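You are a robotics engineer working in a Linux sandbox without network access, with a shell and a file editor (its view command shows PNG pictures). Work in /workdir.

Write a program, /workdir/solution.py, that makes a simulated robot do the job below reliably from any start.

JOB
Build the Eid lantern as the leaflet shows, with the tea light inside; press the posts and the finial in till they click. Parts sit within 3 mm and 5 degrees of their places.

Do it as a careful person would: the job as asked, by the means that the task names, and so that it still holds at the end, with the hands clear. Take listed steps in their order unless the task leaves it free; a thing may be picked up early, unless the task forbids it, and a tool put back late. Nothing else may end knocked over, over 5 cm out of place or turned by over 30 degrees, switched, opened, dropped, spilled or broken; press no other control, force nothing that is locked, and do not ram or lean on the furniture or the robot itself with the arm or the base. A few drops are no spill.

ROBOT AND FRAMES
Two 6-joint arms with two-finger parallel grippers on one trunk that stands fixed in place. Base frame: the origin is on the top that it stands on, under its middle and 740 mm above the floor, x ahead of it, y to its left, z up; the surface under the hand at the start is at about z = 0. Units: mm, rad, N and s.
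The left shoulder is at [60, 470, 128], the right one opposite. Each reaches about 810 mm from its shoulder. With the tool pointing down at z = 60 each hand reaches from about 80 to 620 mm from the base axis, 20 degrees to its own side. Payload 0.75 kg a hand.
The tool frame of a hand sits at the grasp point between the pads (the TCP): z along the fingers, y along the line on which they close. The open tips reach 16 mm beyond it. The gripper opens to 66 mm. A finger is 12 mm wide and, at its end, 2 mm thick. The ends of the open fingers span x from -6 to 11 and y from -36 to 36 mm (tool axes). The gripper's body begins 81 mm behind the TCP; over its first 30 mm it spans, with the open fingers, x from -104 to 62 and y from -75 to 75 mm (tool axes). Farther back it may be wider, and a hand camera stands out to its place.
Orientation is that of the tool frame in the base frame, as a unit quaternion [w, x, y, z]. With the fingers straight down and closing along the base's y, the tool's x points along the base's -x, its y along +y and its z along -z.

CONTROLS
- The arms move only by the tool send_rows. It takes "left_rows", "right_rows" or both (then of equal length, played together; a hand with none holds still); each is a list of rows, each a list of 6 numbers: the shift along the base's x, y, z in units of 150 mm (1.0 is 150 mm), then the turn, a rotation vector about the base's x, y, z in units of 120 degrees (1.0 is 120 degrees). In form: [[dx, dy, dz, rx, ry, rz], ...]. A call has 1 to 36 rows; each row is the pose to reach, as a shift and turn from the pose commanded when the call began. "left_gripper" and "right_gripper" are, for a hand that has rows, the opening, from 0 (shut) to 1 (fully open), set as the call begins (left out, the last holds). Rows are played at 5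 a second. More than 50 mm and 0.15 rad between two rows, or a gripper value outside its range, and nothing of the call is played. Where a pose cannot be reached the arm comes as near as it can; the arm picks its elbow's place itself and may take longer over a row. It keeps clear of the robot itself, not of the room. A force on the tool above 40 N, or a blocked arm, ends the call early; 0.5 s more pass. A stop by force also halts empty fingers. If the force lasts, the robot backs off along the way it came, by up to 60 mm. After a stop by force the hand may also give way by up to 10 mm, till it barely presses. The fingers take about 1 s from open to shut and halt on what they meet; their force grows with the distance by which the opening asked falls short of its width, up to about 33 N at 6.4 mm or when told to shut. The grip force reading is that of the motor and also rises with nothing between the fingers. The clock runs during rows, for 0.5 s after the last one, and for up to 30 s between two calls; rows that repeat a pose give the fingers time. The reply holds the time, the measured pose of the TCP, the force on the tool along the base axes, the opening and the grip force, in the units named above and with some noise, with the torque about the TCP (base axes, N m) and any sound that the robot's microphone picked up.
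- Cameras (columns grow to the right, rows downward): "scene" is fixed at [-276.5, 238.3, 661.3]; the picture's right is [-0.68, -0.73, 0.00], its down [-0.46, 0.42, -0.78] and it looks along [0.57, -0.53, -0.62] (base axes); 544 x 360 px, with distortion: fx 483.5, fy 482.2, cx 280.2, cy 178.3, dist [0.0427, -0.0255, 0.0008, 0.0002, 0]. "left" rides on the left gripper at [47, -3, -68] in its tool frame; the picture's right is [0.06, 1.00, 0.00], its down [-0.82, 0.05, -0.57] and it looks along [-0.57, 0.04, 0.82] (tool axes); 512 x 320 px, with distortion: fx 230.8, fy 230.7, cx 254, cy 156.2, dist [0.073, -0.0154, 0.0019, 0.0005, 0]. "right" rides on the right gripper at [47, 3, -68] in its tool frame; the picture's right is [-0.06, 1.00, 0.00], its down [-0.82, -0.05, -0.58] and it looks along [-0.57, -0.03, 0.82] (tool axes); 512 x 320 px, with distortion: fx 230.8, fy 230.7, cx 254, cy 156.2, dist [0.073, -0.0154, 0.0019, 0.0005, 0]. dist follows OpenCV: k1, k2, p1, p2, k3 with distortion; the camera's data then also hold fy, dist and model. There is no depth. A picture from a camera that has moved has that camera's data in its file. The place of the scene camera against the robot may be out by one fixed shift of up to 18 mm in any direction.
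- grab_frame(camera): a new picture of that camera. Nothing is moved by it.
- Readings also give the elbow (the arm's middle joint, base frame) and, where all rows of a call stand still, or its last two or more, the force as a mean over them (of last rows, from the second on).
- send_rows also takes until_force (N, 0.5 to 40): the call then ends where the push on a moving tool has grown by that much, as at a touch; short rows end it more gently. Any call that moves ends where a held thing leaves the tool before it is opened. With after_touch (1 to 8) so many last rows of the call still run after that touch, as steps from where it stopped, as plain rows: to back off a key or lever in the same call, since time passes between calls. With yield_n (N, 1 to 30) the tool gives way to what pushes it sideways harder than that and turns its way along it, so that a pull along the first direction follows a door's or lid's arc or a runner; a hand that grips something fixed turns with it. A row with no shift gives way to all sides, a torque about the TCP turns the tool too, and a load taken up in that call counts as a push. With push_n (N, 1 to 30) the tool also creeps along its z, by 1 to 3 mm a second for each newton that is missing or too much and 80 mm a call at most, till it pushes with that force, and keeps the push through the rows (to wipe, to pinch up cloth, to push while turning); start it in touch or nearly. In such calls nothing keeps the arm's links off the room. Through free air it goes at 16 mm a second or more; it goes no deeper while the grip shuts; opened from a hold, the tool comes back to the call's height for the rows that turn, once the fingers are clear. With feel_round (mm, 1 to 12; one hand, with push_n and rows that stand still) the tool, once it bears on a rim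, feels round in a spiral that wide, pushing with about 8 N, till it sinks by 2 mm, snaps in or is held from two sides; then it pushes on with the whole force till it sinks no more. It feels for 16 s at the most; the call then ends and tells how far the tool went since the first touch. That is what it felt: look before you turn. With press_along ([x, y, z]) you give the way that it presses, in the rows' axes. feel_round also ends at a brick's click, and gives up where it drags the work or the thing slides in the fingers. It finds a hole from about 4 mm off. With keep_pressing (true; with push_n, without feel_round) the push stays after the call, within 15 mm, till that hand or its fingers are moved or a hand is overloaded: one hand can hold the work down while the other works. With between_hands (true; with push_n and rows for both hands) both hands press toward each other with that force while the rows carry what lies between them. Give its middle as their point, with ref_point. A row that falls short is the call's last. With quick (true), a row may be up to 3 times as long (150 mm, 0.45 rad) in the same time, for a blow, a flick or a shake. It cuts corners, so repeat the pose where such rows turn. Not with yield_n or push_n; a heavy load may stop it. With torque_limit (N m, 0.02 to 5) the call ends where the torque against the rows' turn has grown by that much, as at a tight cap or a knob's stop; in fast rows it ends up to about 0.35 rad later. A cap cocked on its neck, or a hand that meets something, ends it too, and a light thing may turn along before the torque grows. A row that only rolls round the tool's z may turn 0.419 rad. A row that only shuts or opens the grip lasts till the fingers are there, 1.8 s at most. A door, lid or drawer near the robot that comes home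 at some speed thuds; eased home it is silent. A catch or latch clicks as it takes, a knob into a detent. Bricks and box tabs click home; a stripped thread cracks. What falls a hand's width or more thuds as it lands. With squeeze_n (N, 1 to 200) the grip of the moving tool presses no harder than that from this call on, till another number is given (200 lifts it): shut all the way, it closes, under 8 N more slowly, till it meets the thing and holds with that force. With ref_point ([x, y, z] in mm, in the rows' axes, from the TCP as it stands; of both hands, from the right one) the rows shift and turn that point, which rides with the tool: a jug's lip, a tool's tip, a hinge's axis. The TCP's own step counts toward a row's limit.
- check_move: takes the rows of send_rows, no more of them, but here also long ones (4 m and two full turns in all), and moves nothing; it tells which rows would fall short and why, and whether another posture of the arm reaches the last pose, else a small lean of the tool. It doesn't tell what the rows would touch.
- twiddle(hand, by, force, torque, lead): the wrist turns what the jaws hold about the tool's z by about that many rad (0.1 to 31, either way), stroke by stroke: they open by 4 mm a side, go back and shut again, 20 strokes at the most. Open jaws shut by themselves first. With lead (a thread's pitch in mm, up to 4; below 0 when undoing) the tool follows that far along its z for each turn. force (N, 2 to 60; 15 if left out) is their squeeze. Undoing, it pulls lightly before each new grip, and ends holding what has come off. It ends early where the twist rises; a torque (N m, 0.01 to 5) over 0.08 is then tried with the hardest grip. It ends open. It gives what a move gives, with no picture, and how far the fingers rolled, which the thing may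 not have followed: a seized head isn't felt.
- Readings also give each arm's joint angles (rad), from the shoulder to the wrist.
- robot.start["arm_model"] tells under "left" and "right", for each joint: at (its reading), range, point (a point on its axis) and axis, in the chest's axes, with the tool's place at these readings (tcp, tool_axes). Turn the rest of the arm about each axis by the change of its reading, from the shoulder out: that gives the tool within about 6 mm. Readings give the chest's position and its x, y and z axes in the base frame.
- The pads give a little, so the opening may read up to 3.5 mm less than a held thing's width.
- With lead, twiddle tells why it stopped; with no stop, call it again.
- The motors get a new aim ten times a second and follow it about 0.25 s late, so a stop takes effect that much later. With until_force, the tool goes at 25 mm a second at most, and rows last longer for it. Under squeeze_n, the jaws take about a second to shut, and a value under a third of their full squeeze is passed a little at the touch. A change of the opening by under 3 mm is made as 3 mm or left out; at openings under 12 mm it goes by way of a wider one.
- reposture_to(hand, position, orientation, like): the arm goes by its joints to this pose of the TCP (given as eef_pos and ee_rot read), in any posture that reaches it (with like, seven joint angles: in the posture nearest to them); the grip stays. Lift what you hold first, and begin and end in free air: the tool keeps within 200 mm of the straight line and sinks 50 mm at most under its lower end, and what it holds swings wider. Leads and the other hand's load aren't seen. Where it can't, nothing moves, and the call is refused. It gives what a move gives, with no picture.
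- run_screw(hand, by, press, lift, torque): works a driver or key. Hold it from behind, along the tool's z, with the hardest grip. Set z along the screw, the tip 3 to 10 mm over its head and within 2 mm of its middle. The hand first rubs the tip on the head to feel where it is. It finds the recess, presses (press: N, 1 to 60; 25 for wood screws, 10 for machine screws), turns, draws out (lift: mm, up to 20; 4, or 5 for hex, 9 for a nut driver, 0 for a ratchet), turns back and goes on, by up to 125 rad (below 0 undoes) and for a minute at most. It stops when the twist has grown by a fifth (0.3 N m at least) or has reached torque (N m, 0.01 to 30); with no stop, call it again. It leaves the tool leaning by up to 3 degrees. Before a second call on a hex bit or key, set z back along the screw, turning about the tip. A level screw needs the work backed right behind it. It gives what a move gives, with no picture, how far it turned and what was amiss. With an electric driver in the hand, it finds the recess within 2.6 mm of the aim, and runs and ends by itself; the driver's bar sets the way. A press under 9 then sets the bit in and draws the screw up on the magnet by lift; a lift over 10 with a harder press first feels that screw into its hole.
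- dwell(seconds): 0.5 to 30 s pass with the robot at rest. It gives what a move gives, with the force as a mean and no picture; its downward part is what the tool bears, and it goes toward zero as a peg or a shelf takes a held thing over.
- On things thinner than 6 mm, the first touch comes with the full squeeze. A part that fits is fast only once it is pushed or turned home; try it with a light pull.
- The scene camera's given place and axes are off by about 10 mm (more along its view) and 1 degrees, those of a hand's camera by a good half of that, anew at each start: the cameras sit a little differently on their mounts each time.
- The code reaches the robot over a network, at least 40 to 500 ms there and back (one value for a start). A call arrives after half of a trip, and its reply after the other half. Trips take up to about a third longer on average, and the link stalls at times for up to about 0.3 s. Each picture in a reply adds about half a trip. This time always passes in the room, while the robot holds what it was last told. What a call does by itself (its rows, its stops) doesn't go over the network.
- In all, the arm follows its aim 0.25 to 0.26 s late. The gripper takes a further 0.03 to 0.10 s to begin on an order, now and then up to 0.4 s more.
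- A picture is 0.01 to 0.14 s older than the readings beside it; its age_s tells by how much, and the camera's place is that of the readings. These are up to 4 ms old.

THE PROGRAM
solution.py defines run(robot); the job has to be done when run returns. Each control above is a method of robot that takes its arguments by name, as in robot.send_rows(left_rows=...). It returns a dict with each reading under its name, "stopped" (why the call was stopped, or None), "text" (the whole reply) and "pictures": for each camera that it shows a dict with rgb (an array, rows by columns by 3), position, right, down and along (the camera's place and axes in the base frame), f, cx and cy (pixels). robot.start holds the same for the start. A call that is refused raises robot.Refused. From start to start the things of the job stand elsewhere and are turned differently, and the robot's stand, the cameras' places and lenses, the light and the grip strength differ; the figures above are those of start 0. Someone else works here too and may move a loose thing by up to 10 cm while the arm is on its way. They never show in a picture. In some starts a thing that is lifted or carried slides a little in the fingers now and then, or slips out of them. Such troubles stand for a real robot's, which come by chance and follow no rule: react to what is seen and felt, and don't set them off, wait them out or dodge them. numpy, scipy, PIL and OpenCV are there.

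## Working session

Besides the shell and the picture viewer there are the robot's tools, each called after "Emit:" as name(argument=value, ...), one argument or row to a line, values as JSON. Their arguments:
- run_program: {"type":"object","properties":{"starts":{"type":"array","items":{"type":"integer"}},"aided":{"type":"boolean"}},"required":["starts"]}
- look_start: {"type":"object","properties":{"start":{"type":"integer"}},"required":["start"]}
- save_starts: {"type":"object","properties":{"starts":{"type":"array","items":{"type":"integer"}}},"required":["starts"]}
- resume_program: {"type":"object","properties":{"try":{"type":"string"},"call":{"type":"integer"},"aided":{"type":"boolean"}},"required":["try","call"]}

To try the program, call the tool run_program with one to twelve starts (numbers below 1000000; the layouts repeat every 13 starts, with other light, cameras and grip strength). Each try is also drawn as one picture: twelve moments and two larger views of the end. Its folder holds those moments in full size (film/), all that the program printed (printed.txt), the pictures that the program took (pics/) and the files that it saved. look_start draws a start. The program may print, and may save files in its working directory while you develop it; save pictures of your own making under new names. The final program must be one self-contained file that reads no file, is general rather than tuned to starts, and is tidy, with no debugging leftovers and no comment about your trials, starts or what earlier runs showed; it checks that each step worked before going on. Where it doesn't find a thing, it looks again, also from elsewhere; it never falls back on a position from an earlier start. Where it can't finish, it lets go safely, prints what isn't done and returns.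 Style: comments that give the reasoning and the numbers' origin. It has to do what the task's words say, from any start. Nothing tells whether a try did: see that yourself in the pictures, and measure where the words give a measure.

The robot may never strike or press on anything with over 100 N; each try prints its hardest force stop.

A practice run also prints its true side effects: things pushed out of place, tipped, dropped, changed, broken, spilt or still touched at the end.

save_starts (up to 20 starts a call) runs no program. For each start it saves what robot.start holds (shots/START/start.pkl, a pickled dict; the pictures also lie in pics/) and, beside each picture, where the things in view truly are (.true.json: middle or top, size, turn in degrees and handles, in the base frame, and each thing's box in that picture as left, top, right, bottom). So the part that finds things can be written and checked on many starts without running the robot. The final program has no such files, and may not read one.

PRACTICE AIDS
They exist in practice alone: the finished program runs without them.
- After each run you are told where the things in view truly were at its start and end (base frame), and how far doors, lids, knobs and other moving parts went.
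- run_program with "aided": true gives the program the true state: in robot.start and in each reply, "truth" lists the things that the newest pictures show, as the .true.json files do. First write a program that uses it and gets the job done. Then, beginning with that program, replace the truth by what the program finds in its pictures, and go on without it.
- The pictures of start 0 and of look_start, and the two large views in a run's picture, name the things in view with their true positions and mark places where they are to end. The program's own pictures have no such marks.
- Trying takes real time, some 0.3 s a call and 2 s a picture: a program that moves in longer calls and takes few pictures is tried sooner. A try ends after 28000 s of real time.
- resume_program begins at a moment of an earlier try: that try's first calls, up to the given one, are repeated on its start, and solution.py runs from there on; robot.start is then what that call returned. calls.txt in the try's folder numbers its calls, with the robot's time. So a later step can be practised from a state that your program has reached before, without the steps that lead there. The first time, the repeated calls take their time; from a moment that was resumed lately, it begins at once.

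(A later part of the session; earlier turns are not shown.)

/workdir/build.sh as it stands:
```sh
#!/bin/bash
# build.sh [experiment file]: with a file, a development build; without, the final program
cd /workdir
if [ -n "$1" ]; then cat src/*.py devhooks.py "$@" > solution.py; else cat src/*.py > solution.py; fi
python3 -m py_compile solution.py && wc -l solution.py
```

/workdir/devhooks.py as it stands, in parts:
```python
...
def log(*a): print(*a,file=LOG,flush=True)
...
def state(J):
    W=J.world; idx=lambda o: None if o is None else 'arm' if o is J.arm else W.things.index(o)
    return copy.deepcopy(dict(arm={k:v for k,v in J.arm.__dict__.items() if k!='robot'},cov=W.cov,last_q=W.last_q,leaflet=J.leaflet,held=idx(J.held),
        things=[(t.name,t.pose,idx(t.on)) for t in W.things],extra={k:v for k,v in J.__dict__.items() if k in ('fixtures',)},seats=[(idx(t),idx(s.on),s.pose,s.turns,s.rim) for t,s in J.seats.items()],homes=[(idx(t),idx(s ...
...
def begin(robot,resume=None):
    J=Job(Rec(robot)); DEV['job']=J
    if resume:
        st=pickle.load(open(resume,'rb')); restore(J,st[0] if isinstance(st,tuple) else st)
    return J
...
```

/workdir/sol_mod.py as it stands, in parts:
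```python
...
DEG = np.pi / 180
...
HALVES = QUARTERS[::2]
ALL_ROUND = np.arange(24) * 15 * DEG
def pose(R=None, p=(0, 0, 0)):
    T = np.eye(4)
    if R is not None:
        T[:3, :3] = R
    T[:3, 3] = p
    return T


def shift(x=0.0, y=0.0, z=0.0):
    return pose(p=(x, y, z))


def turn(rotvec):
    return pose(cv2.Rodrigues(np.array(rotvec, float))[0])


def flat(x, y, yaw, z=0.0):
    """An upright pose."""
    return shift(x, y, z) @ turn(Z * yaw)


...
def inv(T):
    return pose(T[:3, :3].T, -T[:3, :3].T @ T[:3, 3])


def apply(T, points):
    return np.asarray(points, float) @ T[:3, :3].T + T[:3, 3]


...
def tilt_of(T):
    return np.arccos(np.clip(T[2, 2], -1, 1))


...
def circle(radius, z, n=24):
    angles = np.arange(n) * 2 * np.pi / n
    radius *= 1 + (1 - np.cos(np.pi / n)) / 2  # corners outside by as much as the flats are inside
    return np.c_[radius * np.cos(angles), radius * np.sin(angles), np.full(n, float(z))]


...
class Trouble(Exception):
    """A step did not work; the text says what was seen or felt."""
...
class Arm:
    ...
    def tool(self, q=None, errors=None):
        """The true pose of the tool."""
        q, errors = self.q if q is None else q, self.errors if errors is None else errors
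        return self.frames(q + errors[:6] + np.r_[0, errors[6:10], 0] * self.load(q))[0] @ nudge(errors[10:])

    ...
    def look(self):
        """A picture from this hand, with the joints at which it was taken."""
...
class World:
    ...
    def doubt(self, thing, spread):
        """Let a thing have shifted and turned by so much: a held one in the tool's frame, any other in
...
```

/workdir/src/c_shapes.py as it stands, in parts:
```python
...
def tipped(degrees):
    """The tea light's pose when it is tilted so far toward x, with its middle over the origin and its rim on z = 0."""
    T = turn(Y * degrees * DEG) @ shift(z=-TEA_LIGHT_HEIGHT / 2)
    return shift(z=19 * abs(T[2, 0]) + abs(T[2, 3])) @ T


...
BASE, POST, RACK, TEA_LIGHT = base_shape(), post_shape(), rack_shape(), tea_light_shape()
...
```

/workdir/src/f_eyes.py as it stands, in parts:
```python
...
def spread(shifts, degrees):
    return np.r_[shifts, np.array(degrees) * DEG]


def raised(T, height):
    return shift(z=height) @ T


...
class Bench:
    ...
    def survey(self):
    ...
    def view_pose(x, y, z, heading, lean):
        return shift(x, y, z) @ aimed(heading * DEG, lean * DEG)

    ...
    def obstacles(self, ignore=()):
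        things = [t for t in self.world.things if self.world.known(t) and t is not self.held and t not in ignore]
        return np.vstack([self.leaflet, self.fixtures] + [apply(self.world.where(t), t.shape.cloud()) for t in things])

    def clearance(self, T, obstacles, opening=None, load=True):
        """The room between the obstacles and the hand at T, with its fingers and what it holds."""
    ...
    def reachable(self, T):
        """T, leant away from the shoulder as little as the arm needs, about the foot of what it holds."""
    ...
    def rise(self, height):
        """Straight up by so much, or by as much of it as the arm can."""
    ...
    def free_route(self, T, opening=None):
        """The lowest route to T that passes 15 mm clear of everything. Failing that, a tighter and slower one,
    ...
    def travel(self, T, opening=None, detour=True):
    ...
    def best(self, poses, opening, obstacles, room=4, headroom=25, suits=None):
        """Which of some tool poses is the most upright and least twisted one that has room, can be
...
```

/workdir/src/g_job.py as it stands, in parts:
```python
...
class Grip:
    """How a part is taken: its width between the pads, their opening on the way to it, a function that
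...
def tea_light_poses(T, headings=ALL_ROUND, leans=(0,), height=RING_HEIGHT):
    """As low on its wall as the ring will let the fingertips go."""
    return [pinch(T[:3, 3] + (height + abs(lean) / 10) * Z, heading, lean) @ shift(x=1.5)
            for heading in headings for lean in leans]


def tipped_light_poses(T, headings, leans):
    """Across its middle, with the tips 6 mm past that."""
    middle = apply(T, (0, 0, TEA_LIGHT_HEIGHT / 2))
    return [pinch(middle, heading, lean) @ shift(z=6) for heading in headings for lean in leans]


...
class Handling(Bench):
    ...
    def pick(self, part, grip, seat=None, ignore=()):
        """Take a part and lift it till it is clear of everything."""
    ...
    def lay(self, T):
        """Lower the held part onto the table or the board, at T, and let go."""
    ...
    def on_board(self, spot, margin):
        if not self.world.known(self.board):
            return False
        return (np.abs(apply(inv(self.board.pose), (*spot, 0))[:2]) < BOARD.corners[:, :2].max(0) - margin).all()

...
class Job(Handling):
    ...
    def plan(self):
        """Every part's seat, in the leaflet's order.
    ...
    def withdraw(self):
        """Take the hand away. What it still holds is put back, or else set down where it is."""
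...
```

Emit:
run_program(
  starts=[0,1,2,3,4,5],
  aided=true,
)

```text
start 0: the program ran to its end; ended at 81 s after 43 calls; force stops 0; side effects: none; picture: runs/081_start0/film.png
truly, at the start (base frame, mm): lantern base middle [360.0, -145.0, 11.0], turned -20.0 degrees; green lantern panel middle [330.0, 8.0, 57.0], turned -94.0 degrees; purple lantern panel middle [296.0, 11.0, 57.0], turned -94.0 degrees; purple lantern panel middle [228.0, 16.0, 57.0], turned -94.0 degrees; green lantern panel middle [262.0, 14.0, 57.0], turned -94.0 degrees; battery tea light middle [132.0, -168.0, 18.0], turned -154.0 degrees; lantern roof middle [304.0, -445.0, 37.0], turned -145.0 degrees; lantern post middle [125.0, 53.0, 65.0], turned -94.0 degrees; lantern post middle [121.0, -3.0, 65.0], turned -94.0 degrees; lantern post middle [180.0, 48.0, 65.0], turned -94.0 degrees; lantern post middle [176.0, -8.0, 65.0], turned -94.0 degrees; crescent finial middle [378.0, -266.0, 9.0], turned 87.0 degrees; lantern parts rack middle [218.0, 17.0, 11.0], turned -94.0 degrees; green t-shirt middle [254.0, 258.0, 23.0], its own corners (two of the hem, then the upper outer ends) [[165.0, 238.0, 2.0], [235.0, 179.0, 15.0], [309.0, 170.0, 11.0], [219.0, 359.0, 1.0]], the middle of its top edge [361.0, 225.0, 14.0], 24% lying open; lantern parts board middle [282.0, -347.0, 10.0], turned -95.0 degrees; lantern leaflet middle [569.0, -170.0, 133.0], turned -90.0 degrees
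truly, at the end (base frame, mm): lantern base middle [360.0, -145.0, 11.0], turned -20.0 degrees; green lantern panel middle [330.0, 8.0, 57.0], turned -94.0 degrees; purple lantern panel middle [296.0, 11.0, 57.0], turned -94.0 degrees; purple lantern panel middle [228.0, 16.0, 57.0], turned -94.0 degrees; green lantern panel middle [262.0, 14.0, 57.0], turned -94.0 degrees; battery tea light middle [136.0, -179.0, 18.0], turned -163.0 degrees; lantern roof middle [304.0, -445.0, 37.0], turned -145.0 degrees; lantern post middle [125.0, 53.0, 65.0], turned -94.0 degrees; lantern post middle [121.0, -3.0, 65.0], turned -94.0 degrees; lantern post middle [180.0, 48.0, 65.0], turned -94.0 degrees; lantern post middle [176.0, -8.0, 65.0], turned -94.0 degrees; crescent finial middle [378.0, -266.0, 9.0], turned 87.0 degrees; lantern parts rack middle [218.0, 17.0, 11.0], turned -94.0 degrees; lantern parts board middle [282.0, -347.0, 10.0], turned -95.0 degrees; green t-shirt middle [254.0, 258.0, 23.0], its own corners (two of the hem, then the upper outer ends) [[165.0, 238.0, 2.0], [235.0, 179.0, 15.0], [309.0, 170.0, 11.0], [219.0, 359.0, 1.0]], the middle of its top edge [361.0, 225.0, 14.0], 24% lying open; lantern leaflet middle [569.0, -170.0, 133.0], turned -90.0 degrees
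FAILED 0 Lost('the part has left the fingers')

start 1: the program ran to its end; ended at 76 s after 33 calls; force stops 0; side effects: none; picture: runs/081_start1/film.png
truly, at the start (base frame, mm): lantern base middle [344.0, -171.0, 11.0], turned -43.0 degrees; green lantern panel middle [431.0, 12.0, 57.0], turned -87.0 degrees; purple lantern panel middle [397.0, 10.0, 57.0], turned -87.0 degrees; purple lantern panel middle [329.0, 5.0, 57.0], turned -87.0 degrees; green lantern panel middle [363.0, 7.0, 57.0], turned -87.0 degrees; battery tea light middle [475.0, -136.0, 18.0], turned -58.0 degrees; lantern roof middle [409.0, -403.0, 37.0], turned -2.0 degrees; lantern post middle [222.0, 27.0, 65.0], turned -87.0 degrees; lantern post middle [225.0, -29.0, 65.0], turned -87.0 degrees; lantern post middle [277.0, 30.0, 65.0], turned -87.0 degrees; lantern post middle [280.0, -26.0, 65.0], turned -87.0 degrees; crescent finial middle [302.0, -471.0, 17.0], turned 158.0 degrees; lantern parts rack middle [318.0, 5.0, 11.0], turned -87.0 degrees; green t-shirt middle [304.0, 208.0, 23.0], its own corners (two of the hem, then the upper outer ends) [[215.0, 188.0, 2.0], [285.0, 129.0, 15.0], [359.0, 120.0, 11.0], [269.0, 309.0, 1.0]], the middle of its top edge [411.0, 175.0, 14.0], 24% lying open; lantern parts board middle [288.0, -455.0, 10.0], turned -88.0 degrees; lantern leaflet middle [618.0, -236.0, 133.0], turned -90.0 degrees
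truly, at the end (base frame, mm): lantern base middle [344.0, -171.0, 11.0], turned -43.0 degrees; green lantern panel middle [431.0, 12.0, 57.0], turned -87.0 degrees; purple lantern panel middle [397.0, 10.0, 57.0], turned -87.0 degrees; purple lantern panel middle [329.0, 5.0, 57.0], turned -87.0 degrees; green lantern panel middle [363.0, 7.0, 57.0], turned -87.0 degrees; battery tea light middle [75.0, -30.0, 18.0], turned 117.0 degrees; lantern roof middle [409.0, -403.0, 37.0], turned -2.0 degrees; lantern post middle [222.0, 27.0, 65.0], turned -87.0 degrees; lantern post middle [225.0, -29.0, 65.0], turned -87.0 degrees; lantern post middle [277.0, 30.0, 65.0], turned -87.0 degrees; lantern post middle [280.0, -26.0, 65.0], turned -87.0 degrees; crescent finial middle [302.0, -471.0, 17.0], turned 158.0 degrees; lantern leaflet middle [618.0, -236.0, 133.0], turned -90.0 degrees; lantern parts rack middle [318.0, 5.0, 11.0], turned -87.0 degrees; green t-shirt middle [304.0, 208.0, 23.0], its own corners (two of the hem, then the upper outer ends) [[215.0, 188.0, 2.0], [285.0, 129.0, 15.0], [359.0, 120.0, 11.0], [269.0, 309.0, 1.0]], the middle of its top edge [411.0, 175.0, 14.0], 24% lying open; lantern parts board middle [288.0, -455.0, 10.0], turned -88.0 degrees
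FAILED 2 Lost('the part has left the fingers')

start 2: the program ran to its end; ended at 244 s after 140 calls; force stops 0; side effects: none; picture: runs/081_start2/film.png
truly, at the start (base frame, mm): lantern base middle [330.0, -213.0, 11.0], turned 171.0 degrees; green lantern panel middle [420.0, 38.0, 57.0], turned -67.0 degrees; purple lantern panel middle [389.0, 25.0, 57.0], turned -67.0 degrees; purple lantern panel middle [326.0, -2.0, 57.0], turned -67.0 degrees; green lantern panel middle [357.0, 11.0, 57.0], turned -67.0 degrees; battery tea light middle [229.0, -354.0, 26.0], turned -151.0 degrees; lantern roof middle [423.0, -448.0, 39.0], turned 1.0 degrees; lantern post middle [218.0, -18.0, 65.0], turned -67.0 degrees; lantern post middle [240.0, -69.0, 65.0], turned -67.0 degrees; lantern post middle [269.0, 4.0, 65.0], turned -67.0 degrees; lantern post middle [290.0, -48.0, 65.0], turned -67.0 degrees; crescent finial middle [151.0, -272.0, 9.0], turned 148.0 degrees; green t-shirt middle [304.0, 208.0, 23.0], its own corners (two of the hem, then the upper outer ends) [[215.0, 188.0, 2.0], [285.0, 129.0, 15.0], [359.0, 120.0, 11.0], [269.0, 309.0, 1.0]], the middle of its top edge [411.0, 175.0, 14.0], 24% lying open; lantern parts board middle [321.0, -439.0, 10.0], turned -98.0 degrees; lantern leaflet middle [619.0, -220.0, 133.0], turned -90.0 degrees; lantern parts rack middle [316.0, -6.0, 11.0], turned -67.0 degrees
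truly, at the end (base frame, mm): lantern base middle [330.0, -213.0, 11.0], turned 171.0 degrees; green lantern panel middle [420.0, 38.0, 57.0], turned -67.0 degrees; purple lantern panel middle [389.0, 25.0, 57.0], turned -67.0 degrees; purple lantern panel middle [326.0, -2.0, 57.0], turned -67.0 degrees; green lantern panel middle [357.0, 11.0, 57.0], turned -67.0 degrees; battery tea light middle [475.0, -296.0, 18.0], turned 154.0 degrees; lantern roof middle [423.0, -448.0, 39.0], turned 1.0 degrees; lantern post middle [218.0, -18.0, 65.0], turned -67.0 degrees; lantern post middle [240.0, -69.0, 65.0], turned -67.0 degrees; lantern post middle [269.0, 4.0, 65.0], turned -67.0 degrees; lantern post middle [290.0, -48.0, 65.0], turned -67.0 degrees; crescent finial middle [151.0, -272.0, 9.0], turned 148.0 degrees; lantern leaflet middle [619.0, -220.0, 133.0], turned -90.0 degrees; lantern parts board middle [321.0, -439.0, 10.0], turned -98.0 degrees; green t-shirt middle [304.0, 208.0, 23.0], its own corners (two of the hem, then the upper outer ends) [[215.0, 188.0, 2.0], [285.0, 129.0, 15.0], [359.0, 120.0, 11.0], [269.0, 309.0, 1.0]], the middle of its top edge [411.0, 175.0, 14.0], 24% lying open; lantern parts rack middle [316.0, -6.0, 11.0], turned -67.0 degrees
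ok 1
ok 2
ok 3

start 3: the program ran to its end; ended at 357 s after 175 calls; force stops 0; side effects: none; picture: runs/081_start3/film.png
truly, at the start (base frame, mm): lantern base middle [425.0, -204.0, 11.0], turned 83.0 degrees; green lantern panel middle [356.0, 36.0, 57.0], turned -66.0 degrees; purple lantern panel middle [325.0, 22.0, 57.0], turned -66.0 degrees; purple lantern panel middle [263.0, -6.0, 57.0], turned -66.0 degrees; green lantern panel middle [294.0, 8.0, 57.0], turned -66.0 degrees; battery tea light middle [200.0, -520.0, 18.0], turned -153.0 degrees; lantern roof middle [191.0, -316.0, 37.0], turned -117.0 degrees; lantern post middle [155.0, -24.0, 65.0], turned -66.0 degrees; lantern post middle [178.0, -75.0, 65.0], turned -66.0 degrees; lantern post middle [205.0, -1.0, 65.0], turned -66.0 degrees; lantern post middle [228.0, -52.0, 65.0], turned -66.0 degrees; crescent finial middle [311.0, -223.0, 9.0], turned -28.0 degrees; green t-shirt middle [304.0, 208.0, 23.0], its own corners (two of the hem, then the upper outer ends) [[215.0, 188.0, 2.0], [285.0, 129.0, 15.0], [359.0, 120.0, 11.0], [269.0, 309.0, 1.0]], the middle of its top edge [411.0, 175.0, 14.0], 24% lying open; lantern parts board middle [289.0, -397.0, 10.0], turned -93.0 degrees; lantern leaflet middle [619.0, -220.0, 133.0], turned -90.0 degrees; lantern parts rack middle [253.0, -10.0, 11.0], turned -66.0 degrees
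truly, at the end (base frame, mm): lantern base middle [425.0, -204.0, 11.0], turned 83.0 degrees; green lantern panel middle [356.0, 36.0, 57.0], turned -66.0 degrees; purple lantern panel middle [325.0, 22.0, 57.0], turned -66.0 degrees; purple lantern panel middle [263.0, -6.0, 57.0], turned -66.0 degrees; green lantern panel middle [294.0, 8.0, 57.0], turned -66.0 degrees; battery tea light middle [466.0, -347.0, 18.0], turned -164.0 degrees; lantern roof middle [191.0, -316.0, 37.0], turned -117.0 degrees; lantern post middle [155.0, -24.0, 65.0], turned -66.0 degrees; lantern post middle [178.0, -75.0, 65.0], turned -66.0 degrees; lantern post middle [205.0, -1.0, 65.0], turned -66.0 degrees; lantern post middle [228.0, -52.0, 65.0], turned -66.0 degrees; crescent finial middle [311.0, -223.0, 9.0], turned -28.0 degrees; lantern leaflet middle [619.0, -220.0, 133.0], turned -90.0 degrees; lantern parts board middle [289.0, -397.0, 10.0], turned -93.0 degrees; green t-shirt middle [304.0, 208.0, 23.0], its own corners (two of the hem, then the upper outer ends) [[215.0, 188.0, 2.0], [285.0, 129.0, 15.0], [359.0, 120.0, 11.0], [269.0, 309.0, 1.0]], the middle of its top edge [411.0, 175.0, 14.0], 24% lying open; lantern parts rack middle [253.0, -10.0, 11.0], turned -66.0 degrees
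ok 3
ok 0
ok 1

start 4: the program ran to its end; ended at 419 s after 127 calls; force stops 0; side effects: none; picture: runs/081_start4/film.png
truly, at the start (base frame, mm): lantern base middle [281.0, -191.0, 11.0], turned 177.0 degrees; green lantern panel middle [462.0, -46.0, 57.0], turned -96.0 degrees; purple lantern panel middle [428.0, -43.0, 57.0], turned -96.0 degrees; purple lantern panel middle [360.0, -36.0, 57.0], turned -96.0 degrees; green lantern panel middle [394.0, -40.0, 57.0], turned -96.0 degrees; battery tea light middle [349.0, -537.0, 18.0], turned -109.0 degrees; lantern roof middle [376.0, -325.0, 39.0], turned -88.0 degrees; lantern post middle [258.0, 2.0, 65.0], turned -96.0 degrees; lantern post middle [252.0, -54.0, 65.0], turned -96.0 degrees; lantern post middle [312.0, -4.0, 65.0], turned -96.0 degrees; lantern post middle [307.0, -59.0, 65.0], turned -96.0 degrees; crescent finial middle [203.0, -482.0, 9.0], turned 40.0 degrees; lantern parts rack middle [349.0, -35.0, 11.0], turned -96.0 degrees; green t-shirt middle [304.0, 208.0, 23.0], its own corners (two of the hem, then the upper outer ends) [[215.0, 188.0, 2.0], [285.0, 129.0, 15.0], [359.0, 120.0, 11.0], [269.0, 309.0, 1.0]], the middle of its top edge [411.0, 175.0, 14.0], 24% lying open; lantern parts board middle [325.0, -405.0, 10.0], turned -90.0 degrees; lantern leaflet middle [612.0, -211.0, 133.0], turned -92.0 degrees
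truly, at the end (base frame, mm): lantern base middle [281.0, -191.0, 11.0], turned 177.0 degrees; green lantern panel middle [462.0, -46.0, 57.0], turned -96.0 degrees; purple lantern panel middle [428.0, -43.0, 57.0], turned -96.0 degrees; purple lantern panel middle [360.0, -36.0, 57.0], turned -96.0 degrees; green lantern panel middle [394.0, -40.0, 57.0], turned -96.0 degrees; lantern roof middle [376.0, -324.0, 39.0], turned -88.0 degrees; lantern post middle [258.0, 2.0, 65.0], turned -96.0 degrees; lantern post middle [252.0, -54.0, 65.0], turned -96.0 degrees; lantern post middle [312.0, -4.0, 65.0], turned -96.0 degrees; lantern post middle [307.0, -59.0, 65.0], turned -96.0 degrees; crescent finial middle [203.0, -482.0, 9.0], turned 40.0 degrees; lantern leaflet middle [620.0, -209.0, 133.0], turned -90.0 degrees; green t-shirt middle [304.0, 208.0, 23.0], its own corners (two of the hem, then the upper outer ends) [[215.0, 188.0, 2.0], [285.0, 129.0, 15.0], [359.0, 120.0, 11.0], [269.0, 309.0, 1.0]], the middle of its top edge [411.0, 175.0, 14.0], 24% lying open; lantern parts board middle [325.0, -405.0, 10.0], turned -90.0 degrees; lantern parts rack middle [349.0, -35.0, 11.0], turned -96.0 degrees
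FAILED 3 Trouble('the hand finds no way to take the tea light')

start 5: the program ran to its end; ended at 63 s after 32 calls; force stops 0; side effects: none; picture: runs/081_start5/film.png
truly, at the start (base frame, mm): lantern base middle [274.0, -146.0, 11.0], turned 178.0 degrees; green lantern panel middle [318.0, 32.0, 57.0], turned -89.0 degrees; purple lantern panel middle [284.0, 31.0, 57.0], turned -89.0 degrees; purple lantern panel middle [216.0, 31.0, 57.0], turned -89.0 degrees; green lantern panel middle [250.0, 31.0, 57.0], turned -89.0 degrees; battery tea light middle [409.0, -83.0, 18.0], turned -82.0 degrees; lantern roof middle [350.0, -438.0, 37.0], turned -121.0 degrees; lantern post middle [110.0, 57.0, 65.0], turned -89.0 degrees; lantern post middle [111.0, 1.0, 65.0], turned -89.0 degrees; lantern post middle [165.0, 58.0, 65.0], turned -89.0 degrees; lantern post middle [166.0, 2.0, 65.0], turned -89.0 degrees; crescent finial middle [94.0, -329.0, 9.0], turned 139.0 degrees; lantern parts rack middle [205.0, 31.0, 11.0], turned -89.0 degrees; lantern parts board middle [272.0, -367.0, 10.0], turned -68.0 degrees; green t-shirt middle [254.0, 258.0, 23.0], its own corners (two of the hem, then the upper outer ends) [[165.0, 238.0, 2.0], [235.0, 179.0, 15.0], [309.0, 170.0, 11.0], [219.0, 359.0, 1.0]], the middle of its top edge [361.0, 225.0, 14.0], 24% lying open; lantern leaflet middle [560.0, -200.0, 133.0], turned -92.0 degrees
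truly, at the end (base frame, mm): lantern base middle [274.0, -146.0, 11.0], turned 178.0 degrees; green lantern panel middle [318.0, 32.0, 57.0], turned -89.0 degrees; purple lantern panel middle [284.0, 31.0, 57.0], turned -89.0 degrees; purple lantern panel middle [216.0, 31.0, 57.0], turned -89.0 degrees; green lantern panel middle [250.0, 31.0, 57.0], turned -89.0 degrees; battery tea light middle [410.0, -81.0, 18.0], turned -83.0 degrees; lantern roof middle [350.0, -438.0, 37.0], turned -121.0 degrees; lantern post middle [110.0, 57.0, 65.0], turned -89.0 degrees; lantern post middle [111.0, 1.0, 65.0], turned -89.0 degrees; lantern post middle [165.0, 58.0, 65.0], turned -89.0 degrees; lantern post middle [166.0, 2.0, 65.0], turned -89.0 degrees; crescent finial middle [94.0, -329.0, 9.0], turned 139.0 degrees; lantern leaflet middle [560.0, -200.0, 133.0], turned -92.0 degrees; lantern parts rack middle [205.0, 31.0, 11.0], turned -89.0 degrees; green t-shirt middle [254.0, 258.0, 23.0], its own corners (two of the hem, then the upper outer ends) [[165.0, 238.0, 2.0], [235.0, 179.0, 15.0], [309.0, 170.0, 11.0], [219.0, 359.0, 1.0]], the middle of its top edge [361.0, 225.0, 14.0], 24% lying open; lantern parts board middle [272.0, -367.0, 10.0], turned -68.0 degrees
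FAILED 3 Trouble('no test spot')
```

```bash
cd /workdir && for s in 0 1 2 3 4; do echo "== $s"; grep "!!" runs/081_start$s/log.txt | grep -v "log(\|False  true\|SEARCH" | sed 's/  */ /g' | cut -c1-150 | head -22; done
```

```text
== 0
 !! find False True [ 124.75 -156.7 14.45] tilt 120 true [([132.0, -168.0, 18.0], -154.0, 0)] 1.9s
 31 63.3 !! LOST tea light held [-198.84 -110.28 25.65] [-25.1 129.02 11.98] o8.0 stopped in row 4 (right hand): the held thing left the tool; the com
== 1
 !! find False True [ 475.46 -133.38 17.97] tilt 0 true [([475.0, -136.0, 18.0], -58.0, 0)] 3.2s
 21 54.4 !! LOST tea light held [ 80.83 -202.74 88.96] [-91.31 40.15 -12.86] o0.0 stopped in row 36 (right hand): the held thing left the tool; the co
== 2
 !! find False True [ 234. -356.35 25.09] tilt 1 true [([229.0, -354.0, 26.0], -151.0, 0)] 2.4s
 !! DROP 125 70 [ 311.47 -405.57 102.04]
 !! find False True [ 329.02 -445.52 24.85] tilt 0 true [([324.0, -441.0, 26.0], 94.0, 0)] 0.7s
 !! RIGHTED [ 328.96 -445.59 6.85] 0.3016137795295872
 !! DROP 100 40 [ 197.13 -202.29 60.95]
 !! find False True [ 225.52 -210.69 16.61] tilt 0 true [([219.0, -210.0, 18.0], 3.0, 0)] 1.1s
 !! RIGHTED [ 180. -200. 0.] 0.0
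 !! DROP 140 120 [ 454.93 -263.6 142.87]
 !! find False True [ 500.41 -307.66 18.61] tilt 0 true [([495.0, -304.0, 18.0], -169.0, 0)] 1.2s
 !! RIGHTED [ 480. -300. 0.] 0.0
== 3
 !! find False True [ 212.37 -521.94 16.94] tilt 0 true [([200.0, -520.0, 18.0], -153.0, 0)] 2.5s
 !! DROP 140 120 [ 411.21 -425.51 151.42]
 !! find False True [ 482.84 -593.06 20.41] tilt 1 true [([473.0, -589.0, 18.0], 136.0, 0)] 1.7s
 !! RIGHTED [ 482.83 -593.28 2.42] 0.6984947763986326
 !! DROP 84 2 [ 427.61 -445.8 28.86]
 !! find False True [ 431.26 -427.57 26.92] tilt 93 true [([423.0, -426.0, 18.0], -19.0, 92)] 1.8s
 !! find False True [ 480.36 -436.61 20.11] tilt 2 true [([466.0, -429.0, 18.0], -121.0, 0)] 0.8s
 !! RIGHTED [ 480.4 -436.11 2.12] 1.6026694082828647
 !! DROP 125 70 [ 431.79 -385.24 100.53]
 !! find False True [ 527.4 -299.44 13.12] tilt 134 true [([513.0, -296.0, 13.0], -76.0, 132)] 1.1s
124 !! SLIDE tea light [ 0.22 0.91 0.2 -1.32 -0.28 1.93]
 !! find False True [ 478.27 -330.79 15.3 ] tilt 131 true [([464.0, -327.0, 13.0], -119.0, 132)] 0.7s
144 !! SLIDE tea light [ 7.05 -0.04 -0.05 0.6 3.37 0.29]
 !! find False True [ 469.19 -319.48 19.89] tilt 1 true [([453.0, -316.0, 18.0], 180.0, 0)] 0.9s
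 !! RIGHTED [ 480. -350. 0.] 0.0
== 4
 !! find False True [ 344.84 -541.98 16.6 ] tilt 1 true [([349.0, -537.0, 18.0], -109.0, 0)] 2.2s
 !! DROP 140 120 [ 393.54 -496.93 151.02]
 !! find False True [ 529.95 -259.52 23.05] tilt 84 true [([575.0, -447.0, 18.0], -93.0, 0)] 2.0s
 !! find False True [ 495.54 -309.99 22.2 ] tilt 91 true [([575.0, -447.0, 18.0], -93.0, 0)] 2.1s
 !! find True True [627.14 44.19 28.25] tilt 114 true [([575.0, -447.0, 18.0], -93.0, 0)] 3.1s
 !! Trouble the hand finds no way to take the tea light
 !! Trouble the hand finds no way to take the tea light
 !! SHOVE tea light [643.06 40.17 35.63]
 !! Trouble there is no free way to [771. 40. 250.]
 !! Trouble there is no free way to [707. 151. 250.]
 !! Trouble there is no free way to [579. 151. 250.]
 !! Trouble there is no free way to [515. 40. 250.]
 !! Trouble there is no free way to [579. -71. 250.]
 !! Trouble there is no free way to [707. -71. 250.]
 !! find False True [ 526.07 -362.3 21.39] tilt 122 true [([575.0, -447.0, 18.0], -93.0, 0)] 1.1s
 !! find True True [ 514.44 -262.47 29.54] tilt 139 true [([575.0, -447.0, 18.0], -93.0, 0)] 1.1s
 !! find True True [ 496.39 -320.75 38.18] tilt 89 true [([575.0, -447.0, 18.0], -93.0, 0)] 0.6s
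 !! find False True [ 489.53 -323.81 22.47] tilt 118 true [([575.0, -447.0, 18.0], -93.0, 0)] 1.8s
 !! find False True [ 499.81 -366.6 20.43] tilt 135 true [([575.0, -447.0, 18.0], -93.0, 0)] 1.8s
 !! Trouble the tea light could not be gripped
 !! SHOVE tea light [ 512.47 -367.11 33.22]
 !! find False True [567.3 23.87 20.44] tilt 103 true [([575.0, -447.0, 18.0], -93.0, 0)] 3.1s
```

```bash
cd /workdir && cat > x_t3.py <<'E'
import random
def true_light(J): return [(t['centre'],t['yaw'],t['tilt']) for t in J.robot.truth if 'tea' in t['name']]
def put_tipped(J,tilt):
    L=J.tea_light; arm=J.arm
    obs=J.obstacles(); st=obs[obs[:,2]>9]
    spots=[(x,y) for x in range(170,440,20) for y in range(-520,-120,20)]; random.shuffle(spots)
    for x,y in spots:
        near=obs[np.linalg.norm(obs[:,:2]-(x,y),axis=1)<45,2]
        if np.linalg.norm(st[:,:2]-(x,y),axis=1).min()<50 or (len(near) and not J.on_board((x,y),30)): continue
        U=[flat(x,y,a,near.max(initial=0))@tipped(tilt)@turn(Z*-np.arctan2(L.pose[2,1],L.pose[2,0])) for a in ALL_ROUND]
        i=J.best([u@inv(L.pose) for u in U],56,st,10,suits=lambda i:J.free_route(raised(U[i]@inv(L.pose),25)))
        if i is not None: return J.lay(U[i])
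    raise Trouble('no test spot')
def tour(J,name):
    L=J.tea_light; ps=[]; tr=[]; pose0=L.pose
    def snap():
        nonlocal tr
        p=J.arm.look(); tr=true_light(J) or tr
        p=copy.copy(p); p._maps={}; p.rgb=p.rgb.astype(np.float16); ps.append(p.__dict__)
    snap(); J.rise(240-J.arm.tool()[2,3]); x,y=L.pose[:2,3]
    heading=np.arctan2(y-J.arm.shoulder[1],x-J.arm.shoulder[0])/DEG
    for v in J.VIEWS+J.MORE_VIEWS[:3]+[(max(x+dx,100),y+dy,250,heading,-10) for dx,dy,_ in circle(120,0,4)]:
        with contextlib.suppress(Trouble):
            T=J.reachable(J.view_pose(*v))
            if J.clearance(T,J.obstacles(),66)>0: J.travel(T,66); snap()
    pickle.dump((state(J),ps,None,tr),open('tour_%s.pkl'%name,'wb')); log('!! tour',name,L.pose[:3,3],tilt_of(L.pose)/DEG,tr)
def run(robot):
    J=begin(robot); L=J.tea_light; keep=TEA_LIGHT.mixups; TEA_LIGHT.mixups=[]; J.survey(); J.plan(); TEA_LIGHT.mixups=keep
    random.seed(int(abs(J.base.pose[0,3])*10))
    try:
        J.pick(L,Grip(38,56,lambda T:tea_light_poses(T,leans=(40,-40),height=1)))
        put_tipped(J,80); L.pose=L.pose@turn(Z*np.arctan2(-L.pose[2,1],-L.pose[2,0]))
        L.pose=shift(*apply(L.pose,(0,0,8)))@turn(Z*np.arctan2(L.pose[1,2],L.pose[0,2]))@shift(z=-19)@tipped(90); J.world.doubt(L,spread([4,4,4],[8,8,0]))
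        tour(J,'side')
        J.pick(L,Grip(38,56,lambda T:[T@G for G in tipped_light_poses(np.eye(4),HALVES,(112,-112))]))
        put_tipped(J,130); J.world.doubt(L,spread([4,4,4],[8,8,0]))
        tour(J,'over')
    except Exception as e:
        log(traceback.format_exc()); print('FAILED',repr(e))
    J.withdraw()
E
./build.sh x_t3.py
```

```text
2405 solution.py
```

Emit:
run_program(
  starts=[14,15,16,17,19],
  aided=true,
)

```text
start 14: the program ran to its end; ended at 28 s after 13 calls; force stops 0; side effects: none; picture: runs/082_start14/film.png
truly, at the start (base frame, mm): lantern base middle [344.0, -171.0, 11.0], turned -43.0 degrees; green lantern panel middle [431.0, 12.0, 57.0], turned -87.0 degrees; purple lantern panel middle [397.0, 10.0, 57.0], turned -87.0 degrees; purple lantern panel middle [329.0, 5.0, 57.0], turned -87.0 degrees; green lantern panel middle [363.0, 7.0, 57.0], turned -87.0 degrees; battery tea light middle [475.0, -136.0, 18.0], turned -58.0 degrees; lantern roof middle [409.0, -403.0, 37.0], turned -2.0 degrees; lantern post middle [222.0, 27.0, 65.0], turned -87.0 degrees; lantern post middle [225.0, -29.0, 65.0], turned -87.0 degrees; lantern post middle [277.0, 30.0, 65.0], turned -87.0 degrees; lantern post middle [280.0, -26.0, 65.0], turned -87.0 degrees; crescent finial middle [302.0, -471.0, 17.0], turned 158.0 degrees; lantern parts rack middle [318.0, 5.0, 11.0], turned -87.0 degrees; green t-shirt middle [304.0, 208.0, 23.0], its own corners (two of the hem, then the upper outer ends) [[215.0, 188.0, 2.0], [285.0, 129.0, 15.0], [359.0, 120.0, 11.0], [269.0, 309.0, 1.0]], the middle of its top edge [411.0, 175.0, 14.0], 24% lying open; lantern parts board middle [288.0, -455.0, 10.0], turned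 -88.0 degrees; lantern leaflet middle [618.0, -236.0, 133.0], turned -90.0 degrees
truly, at the end (base frame, mm): lantern base middle [344.0, -171.0, 11.0], turned -43.0 degrees; green lantern panel middle [431.0, 12.0, 57.0], turned -87.0 degrees; purple lantern panel middle [397.0, 10.0, 57.0], turned -87.0 degrees; purple lantern panel middle [329.0, 5.0, 57.0], turned -87.0 degrees; green lantern panel middle [363.0, 7.0, 57.0], turned -87.0 degrees; battery tea light middle [475.0, -136.0, 18.0], turned -58.0 degrees; lantern roof middle [409.0, -403.0, 37.0], turned -2.0 degrees; lantern post middle [222.0, 27.0, 65.0], turned -87.0 degrees; lantern post middle [225.0, -29.0, 65.0], turned -87.0 degrees; lantern post middle [277.0, 30.0, 65.0], turned -87.0 degrees; lantern post middle [280.0, -26.0, 65.0], turned -87.0 degrees; crescent finial middle [302.0, -471.0, 17.0], turned 158.0 degrees; green t-shirt middle [304.0, 208.0, 23.0], its own corners (two of the hem, then the upper outer ends) [[215.0, 188.0, 2.0], [285.0, 129.0, 15.0], [359.0, 120.0, 11.0], [269.0, 309.0, 1.0]], the middle of its top edge [411.0, 175.0, 14.0], 24% lying open; lantern parts rack middle [318.0, 5.0, 11.0], turned -87.0 degrees; lantern leaflet middle [618.0, -236.0, 133.0], turned -90.0 degrees
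FAILED Trouble('the hand finds no way to take the tea light')

start 15: the program ran to its end; ended at 164 s after 110 calls; force stops 0; side effects: none; picture: runs/082_start15/film.png
truly, at the start (base frame, mm): lantern base middle [330.0, -213.0, 11.0], turned 171.0 degrees; green lantern panel middle [420.0, 38.0, 57.0], turned -67.0 degrees; purple lantern panel middle [389.0, 25.0, 57.0], turned -67.0 degrees; purple lantern panel middle [326.0, -2.0, 57.0], turned -67.0 degrees; green lantern panel middle [357.0, 11.0, 57.0], turned -67.0 degrees; battery tea light middle [229.0, -354.0, 26.0], turned -151.0 degrees; lantern roof middle [423.0, -448.0, 39.0], turned 1.0 degrees; lantern post middle [218.0, -18.0, 65.0], turned -67.0 degrees; lantern post middle [240.0, -69.0, 65.0], turned -67.0 degrees; lantern post middle [269.0, 4.0, 65.0], turned -67.0 degrees; lantern post middle [291.0, -48.0, 65.0], turned -67.0 degrees; crescent finial middle [151.0, -272.0, 9.0], turned 148.0 degrees; lantern parts board middle [322.0, -439.0, 10.0], turned -98.0 degrees; green t-shirt middle [304.0, 208.0, 23.0], its own corners (two of the hem, then the upper outer ends) [[215.0, 188.0, 2.0], [285.0, 129.0, 15.0], [359.0, 120.0, 11.0], [269.0, 309.0, 1.0]], the middle of its top edge [411.0, 175.0, 14.0], 24% lying open; lantern leaflet middle [619.0, -220.0, 133.0], turned -90.0 degrees
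truly, at the end (base frame, mm): lantern base middle [330.0, -213.0, 11.0], turned 171.0 degrees; green lantern panel middle [420.0, 38.0, 57.0], turned -67.0 degrees; purple lantern panel middle [389.0, 25.0, 57.0], turned -67.0 degrees; purple lantern panel middle [326.0, -2.0, 57.0], turned -67.0 degrees; green lantern panel middle [357.0, 11.0, 57.0], turned -67.0 degrees; battery tea light middle [181.0, -201.0, 13.0], turned 129.0 degrees; lantern roof middle [423.0, -448.0, 39.0], turned 1.0 degrees; lantern post middle [218.0, -18.0, 65.0], turned -67.0 degrees; lantern post middle [240.0, -69.0, 65.0], turned -67.0 degrees; lantern post middle [269.0, 4.0, 65.0], turned -67.0 degrees; lantern post middle [291.0, -48.0, 65.0], turned -67.0 degrees; crescent finial middle [151.0, -272.0, 9.0], turned 148.0 degrees; green t-shirt middle [304.0, 208.0, 23.0], its own corners (two of the hem, then the upper outer ends) [[215.0, 188.0, 2.0], [285.0, 129.0, 15.0], [359.0, 120.0, 11.0], [269.0, 309.0, 1.0]], the middle of its top edge [411.0, 175.0, 14.0], 24% lying open; lantern parts board middle [322.0, -439.0, 10.0], turned -98.0 degrees

start 16: the program ran to its end; ended at 27 s after 13 calls; force stops 0; side effects: none; picture: runs/082_start16/film.png
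truly, at the start (base frame, mm): lantern base middle [425.0, -204.0, 11.0], turned 83.0 degrees; green lantern panel middle [356.0, 36.0, 57.0], turned -66.0 degrees; purple lantern panel middle [325.0, 22.0, 57.0], turned -66.0 degrees; purple lantern panel middle [263.0, -6.0, 57.0], turned -66.0 degrees; green lantern panel middle [294.0, 8.0, 57.0], turned -66.0 degrees; battery tea light middle [200.0, -519.0, 18.0], turned -153.0 degrees; lantern roof middle [191.0, -316.0, 37.0], turned -117.0 degrees; lantern post middle [155.0, -24.0, 65.0], turned -66.0 degrees; lantern post middle [178.0, -75.0, 65.0], turned -66.0 degrees; lantern post middle [205.0, -1.0, 65.0], turned -66.0 degrees; lantern post middle [228.0, -52.0, 65.0], turned -66.0 degrees; crescent finial middle [311.0, -223.0, 9.0], turned -28.0 degrees; lantern parts board middle [289.0, -397.0, 10.0], turned -93.0 degrees; green t-shirt middle [304.0, 208.0, 23.0], its own corners (two of the hem, then the upper outer ends) [[215.0, 188.0, 2.0], [285.0, 129.0, 15.0], [359.0, 120.0, 11.0], [269.0, 309.0, 1.0]], the middle of its top edge [411.0, 175.0, 14.0], 24% lying open; lantern leaflet middle [619.0, -220.0, 133.0], turned -90.0 degrees; lantern parts rack middle [253.0, -10.0, 11.0], turned -66.0 degrees
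truly, at the end (base frame, mm): lantern base middle [425.0, -204.0, 11.0], turned 83.0 degrees; green lantern panel middle [356.0, 36.0, 57.0], turned -66.0 degrees; purple lantern panel middle [325.0, 22.0, 57.0], turned -66.0 degrees; purple lantern panel middle [263.0, -6.0, 57.0], turned -66.0 degrees; green lantern panel middle [294.0, 8.0, 57.0], turned -66.0 degrees; battery tea light middle [200.0, -519.0, 18.0], turned -153.0 degrees; lantern roof middle [191.0, -316.0, 37.0], turned -117.0 degrees; lantern post middle [155.0, -24.0, 65.0], turned -66.0 degrees; lantern post middle [178.0, -75.0, 65.0], turned -66.0 degrees; lantern post middle [205.0, -1.0, 65.0], turned -66.0 degrees; lantern post middle [228.0, -52.0, 65.0], turned -66.0 degrees; crescent finial middle [311.0, -223.0, 9.0], turned -28.0 degrees; green t-shirt middle [304.0, 208.0, 23.0], its own corners (two of the hem, then the upper outer ends) [[215.0, 188.0, 2.0], [285.0, 129.0, 15.0], [359.0, 120.0, 11.0], [269.0, 309.0, 1.0]], the middle of its top edge [411.0, 175.0, 14.0], 24% lying open; lantern parts rack middle [253.0, -10.0, 11.0], turned -66.0 degrees; lantern leaflet middle [619.0, -220.0, 133.0], turned -90.0 degrees
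FAILED Trouble('the hand finds no way to take the tea light')

start 17: the program ran to its end; ended at 30 s after 13 calls; force stops 0; side effects: none; picture: runs/082_start17/film.png
truly, at the start (base frame, mm): lantern base middle [281.0, -191.0, 11.0], turned 177.0 degrees; green lantern panel middle [462.0, -46.0, 57.0], turned -96.0 degrees; purple lantern panel middle [428.0, -43.0, 57.0], turned -96.0 degrees; purple lantern panel middle [360.0, -36.0, 57.0], turned -96.0 degrees; green lantern panel middle [394.0, -40.0, 57.0], turned -96.0 degrees; battery tea light middle [349.0, -537.0, 18.0], turned -109.0 degrees; lantern roof middle [376.0, -325.0, 39.0], turned -88.0 degrees; lantern post middle [258.0, 2.0, 65.0], turned -96.0 degrees; lantern post middle [252.0, -54.0, 65.0], turned -96.0 degrees; lantern post middle [312.0, -4.0, 65.0], turned -96.0 degrees; lantern post middle [307.0, -59.0, 65.0], turned -96.0 degrees; crescent finial middle [203.0, -482.0, 9.0], turned 40.0 degrees; lantern parts board middle [325.0, -405.0, 10.0], turned -90.0 degrees; green t-shirt middle [304.0, 208.0, 23.0], its own corners (two of the hem, then the upper outer ends) [[215.0, 188.0, 2.0], [285.0, 129.0, 15.0], [359.0, 120.0, 11.0], [269.0, 309.0, 1.0]], the middle of its top edge [411.0, 175.0, 14.0], 24% lying open; lantern leaflet middle [612.0, -211.0, 133.0], turned -92.0 degrees; lantern parts rack middle [349.0, -35.0, 11.0], turned -96.0 degrees
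truly, at the end (base frame, mm): lantern base middle [281.0, -191.0, 11.0], turned 177.0 degrees; green lantern panel middle [462.0, -46.0, 57.0], turned -96.0 degrees; purple lantern panel middle [428.0, -43.0, 57.0], turned -96.0 degrees; purple lantern panel middle [360.0, -36.0, 57.0], turned -96.0 degrees; green lantern panel middle [394.0, -40.0, 57.0], turned -96.0 degrees; battery tea light middle [349.0, -537.0, 18.0], turned -109.0 degrees; lantern roof middle [376.0, -325.0, 39.0], turned -88.0 degrees; lantern post middle [258.0, 2.0, 65.0], turned -96.0 degrees; lantern post middle [252.0, -54.0, 65.0], turned -96.0 degrees; lantern post middle [312.0, -4.0, 65.0], turned -96.0 degrees; lantern post middle [307.0, -59.0, 65.0], turned -96.0 degrees; crescent finial middle [203.0, -482.0, 9.0], turned 40.0 degrees; green t-shirt middle [304.0, 208.0, 23.0], its own corners (two of the hem, then the upper outer ends) [[215.0, 188.0, 2.0], [285.0, 129.0, 15.0], [359.0, 120.0, 11.0], [269.0, 309.0, 1.0]], the middle of its top edge [411.0, 175.0, 14.0], 24% lying open; lantern parts rack middle [349.0, -35.0, 11.0], turned -96.0 degrees; lantern leaflet middle [612.0, -211.0, 133.0], turned -92.0 degrees
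FAILED Trouble('the hand finds no way to take the tea light')

start 19: the program ran to its end; ended at 26 s after 13 calls; force stops 0; side effects: none; picture: runs/082_start19/film.png
truly, at the start (base frame, mm): lantern base middle [338.0, -187.0, 11.0], turned -96.0 degrees; green lantern panel middle [402.0, 19.0, 57.0], turned -95.0 degrees; purple lantern panel middle [368.0, 22.0, 57.0], turned -95.0 degrees; purple lantern panel middle [300.0, 28.0, 57.0], turned -95.0 degrees; green lantern panel middle [334.0, 25.0, 57.0], turned -95.0 degrees; battery tea light middle [145.0, -158.0, 18.0], turned 165.0 degrees; lantern roof middle [319.0, -487.0, 37.0], turned -119.0 degrees; lantern post middle [198.0, 65.0, 65.0], turned -95.0 degrees; lantern post middle [193.0, 10.0, 65.0], turned -95.0 degrees; lantern post middle [252.0, 60.0, 65.0], turned -95.0 degrees; lantern post middle [247.0, 5.0, 65.0], turned -95.0 degrees; crescent finial middle [353.0, -373.0, 17.0], turned -174.0 degrees; lantern parts board middle [280.0, -383.0, 10.0], turned -113.0 degrees; lantern leaflet middle [587.0, -236.0, 133.0], turned -90.0 degrees; green t-shirt middle [304.0, 258.0, 23.0], its own corners (two of the hem, then the upper outer ends) [[215.0, 238.0, 2.0], [285.0, 179.0, 15.0], [359.0, 170.0, 11.0], [269.0, 359.0, 1.0]], the middle of its top edge [411.0, 225.0, 14.0], 24% lying open
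truly, at the end (base frame, mm): lantern base middle [338.0, -187.0, 11.0], turned -96.0 degrees; green lantern panel middle [402.0, 19.0, 57.0], turned -95.0 degrees; purple lantern panel middle [368.0, 22.0, 57.0], turned -95.0 degrees; purple lantern panel middle [300.0, 28.0, 57.0], turned -95.0 degrees; green lantern panel middle [334.0, 25.0, 57.0], turned -95.0 degrees; battery tea light middle [145.0, -158.0, 18.0], turned 165.0 degrees; lantern roof middle [319.0, -487.0, 37.0], turned -119.0 degrees; lantern post middle [198.0, 65.0, 65.0], turned -95.0 degrees; lantern post middle [193.0, 10.0, 65.0], turned -95.0 degrees; lantern post middle [252.0, 60.0, 65.0], turned -95.0 degrees; lantern post middle [247.0, 5.0, 65.0], turned -95.0 degrees; crescent finial middle [353.0, -373.0, 17.0], turned -174.0 degrees; green t-shirt middle [304.0, 258.0, 23.0], its own corners (two of the hem, then the upper outer ends) [[215.0, 238.0, 2.0], [285.0, 179.0, 15.0], [359.0, 170.0, 11.0], [269.0, 359.0, 1.0]], the middle of its top edge [411.0, 225.0, 14.0], 24% lying open; lantern parts rack middle [290.0, 29.0, 11.0], turned -95.0 degrees; lantern leaflet middle [587.0, -236.0, 133.0], turned -90.0 degrees; lantern parts board middle [280.0, -383.0, 10.0], turned -113.0 degrees
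FAILED Trouble('the hand finds no way to take the tea light')
```

```bash
cd /workdir && sed -i 's/leans=(40,-40),height=1/leans=(36,-36),height=4/; s/put_tipped(J,80)/put_tipped(J,77)/' x_t3.py && grep "!! tour" runs/082_start15/log.txt && ./build.sh x_t3.py
```

```text
!! tour side [ 306.   -446.93   28.1 ] 90.0 [([310.0, -428.0, 26.0], -29.0, 92)]
!! tour over [ 194.33 -195.67   24.84] 130.0 [([181.0, -201.0, 13.0], 129.0, 132)]
2405 solution.py
```

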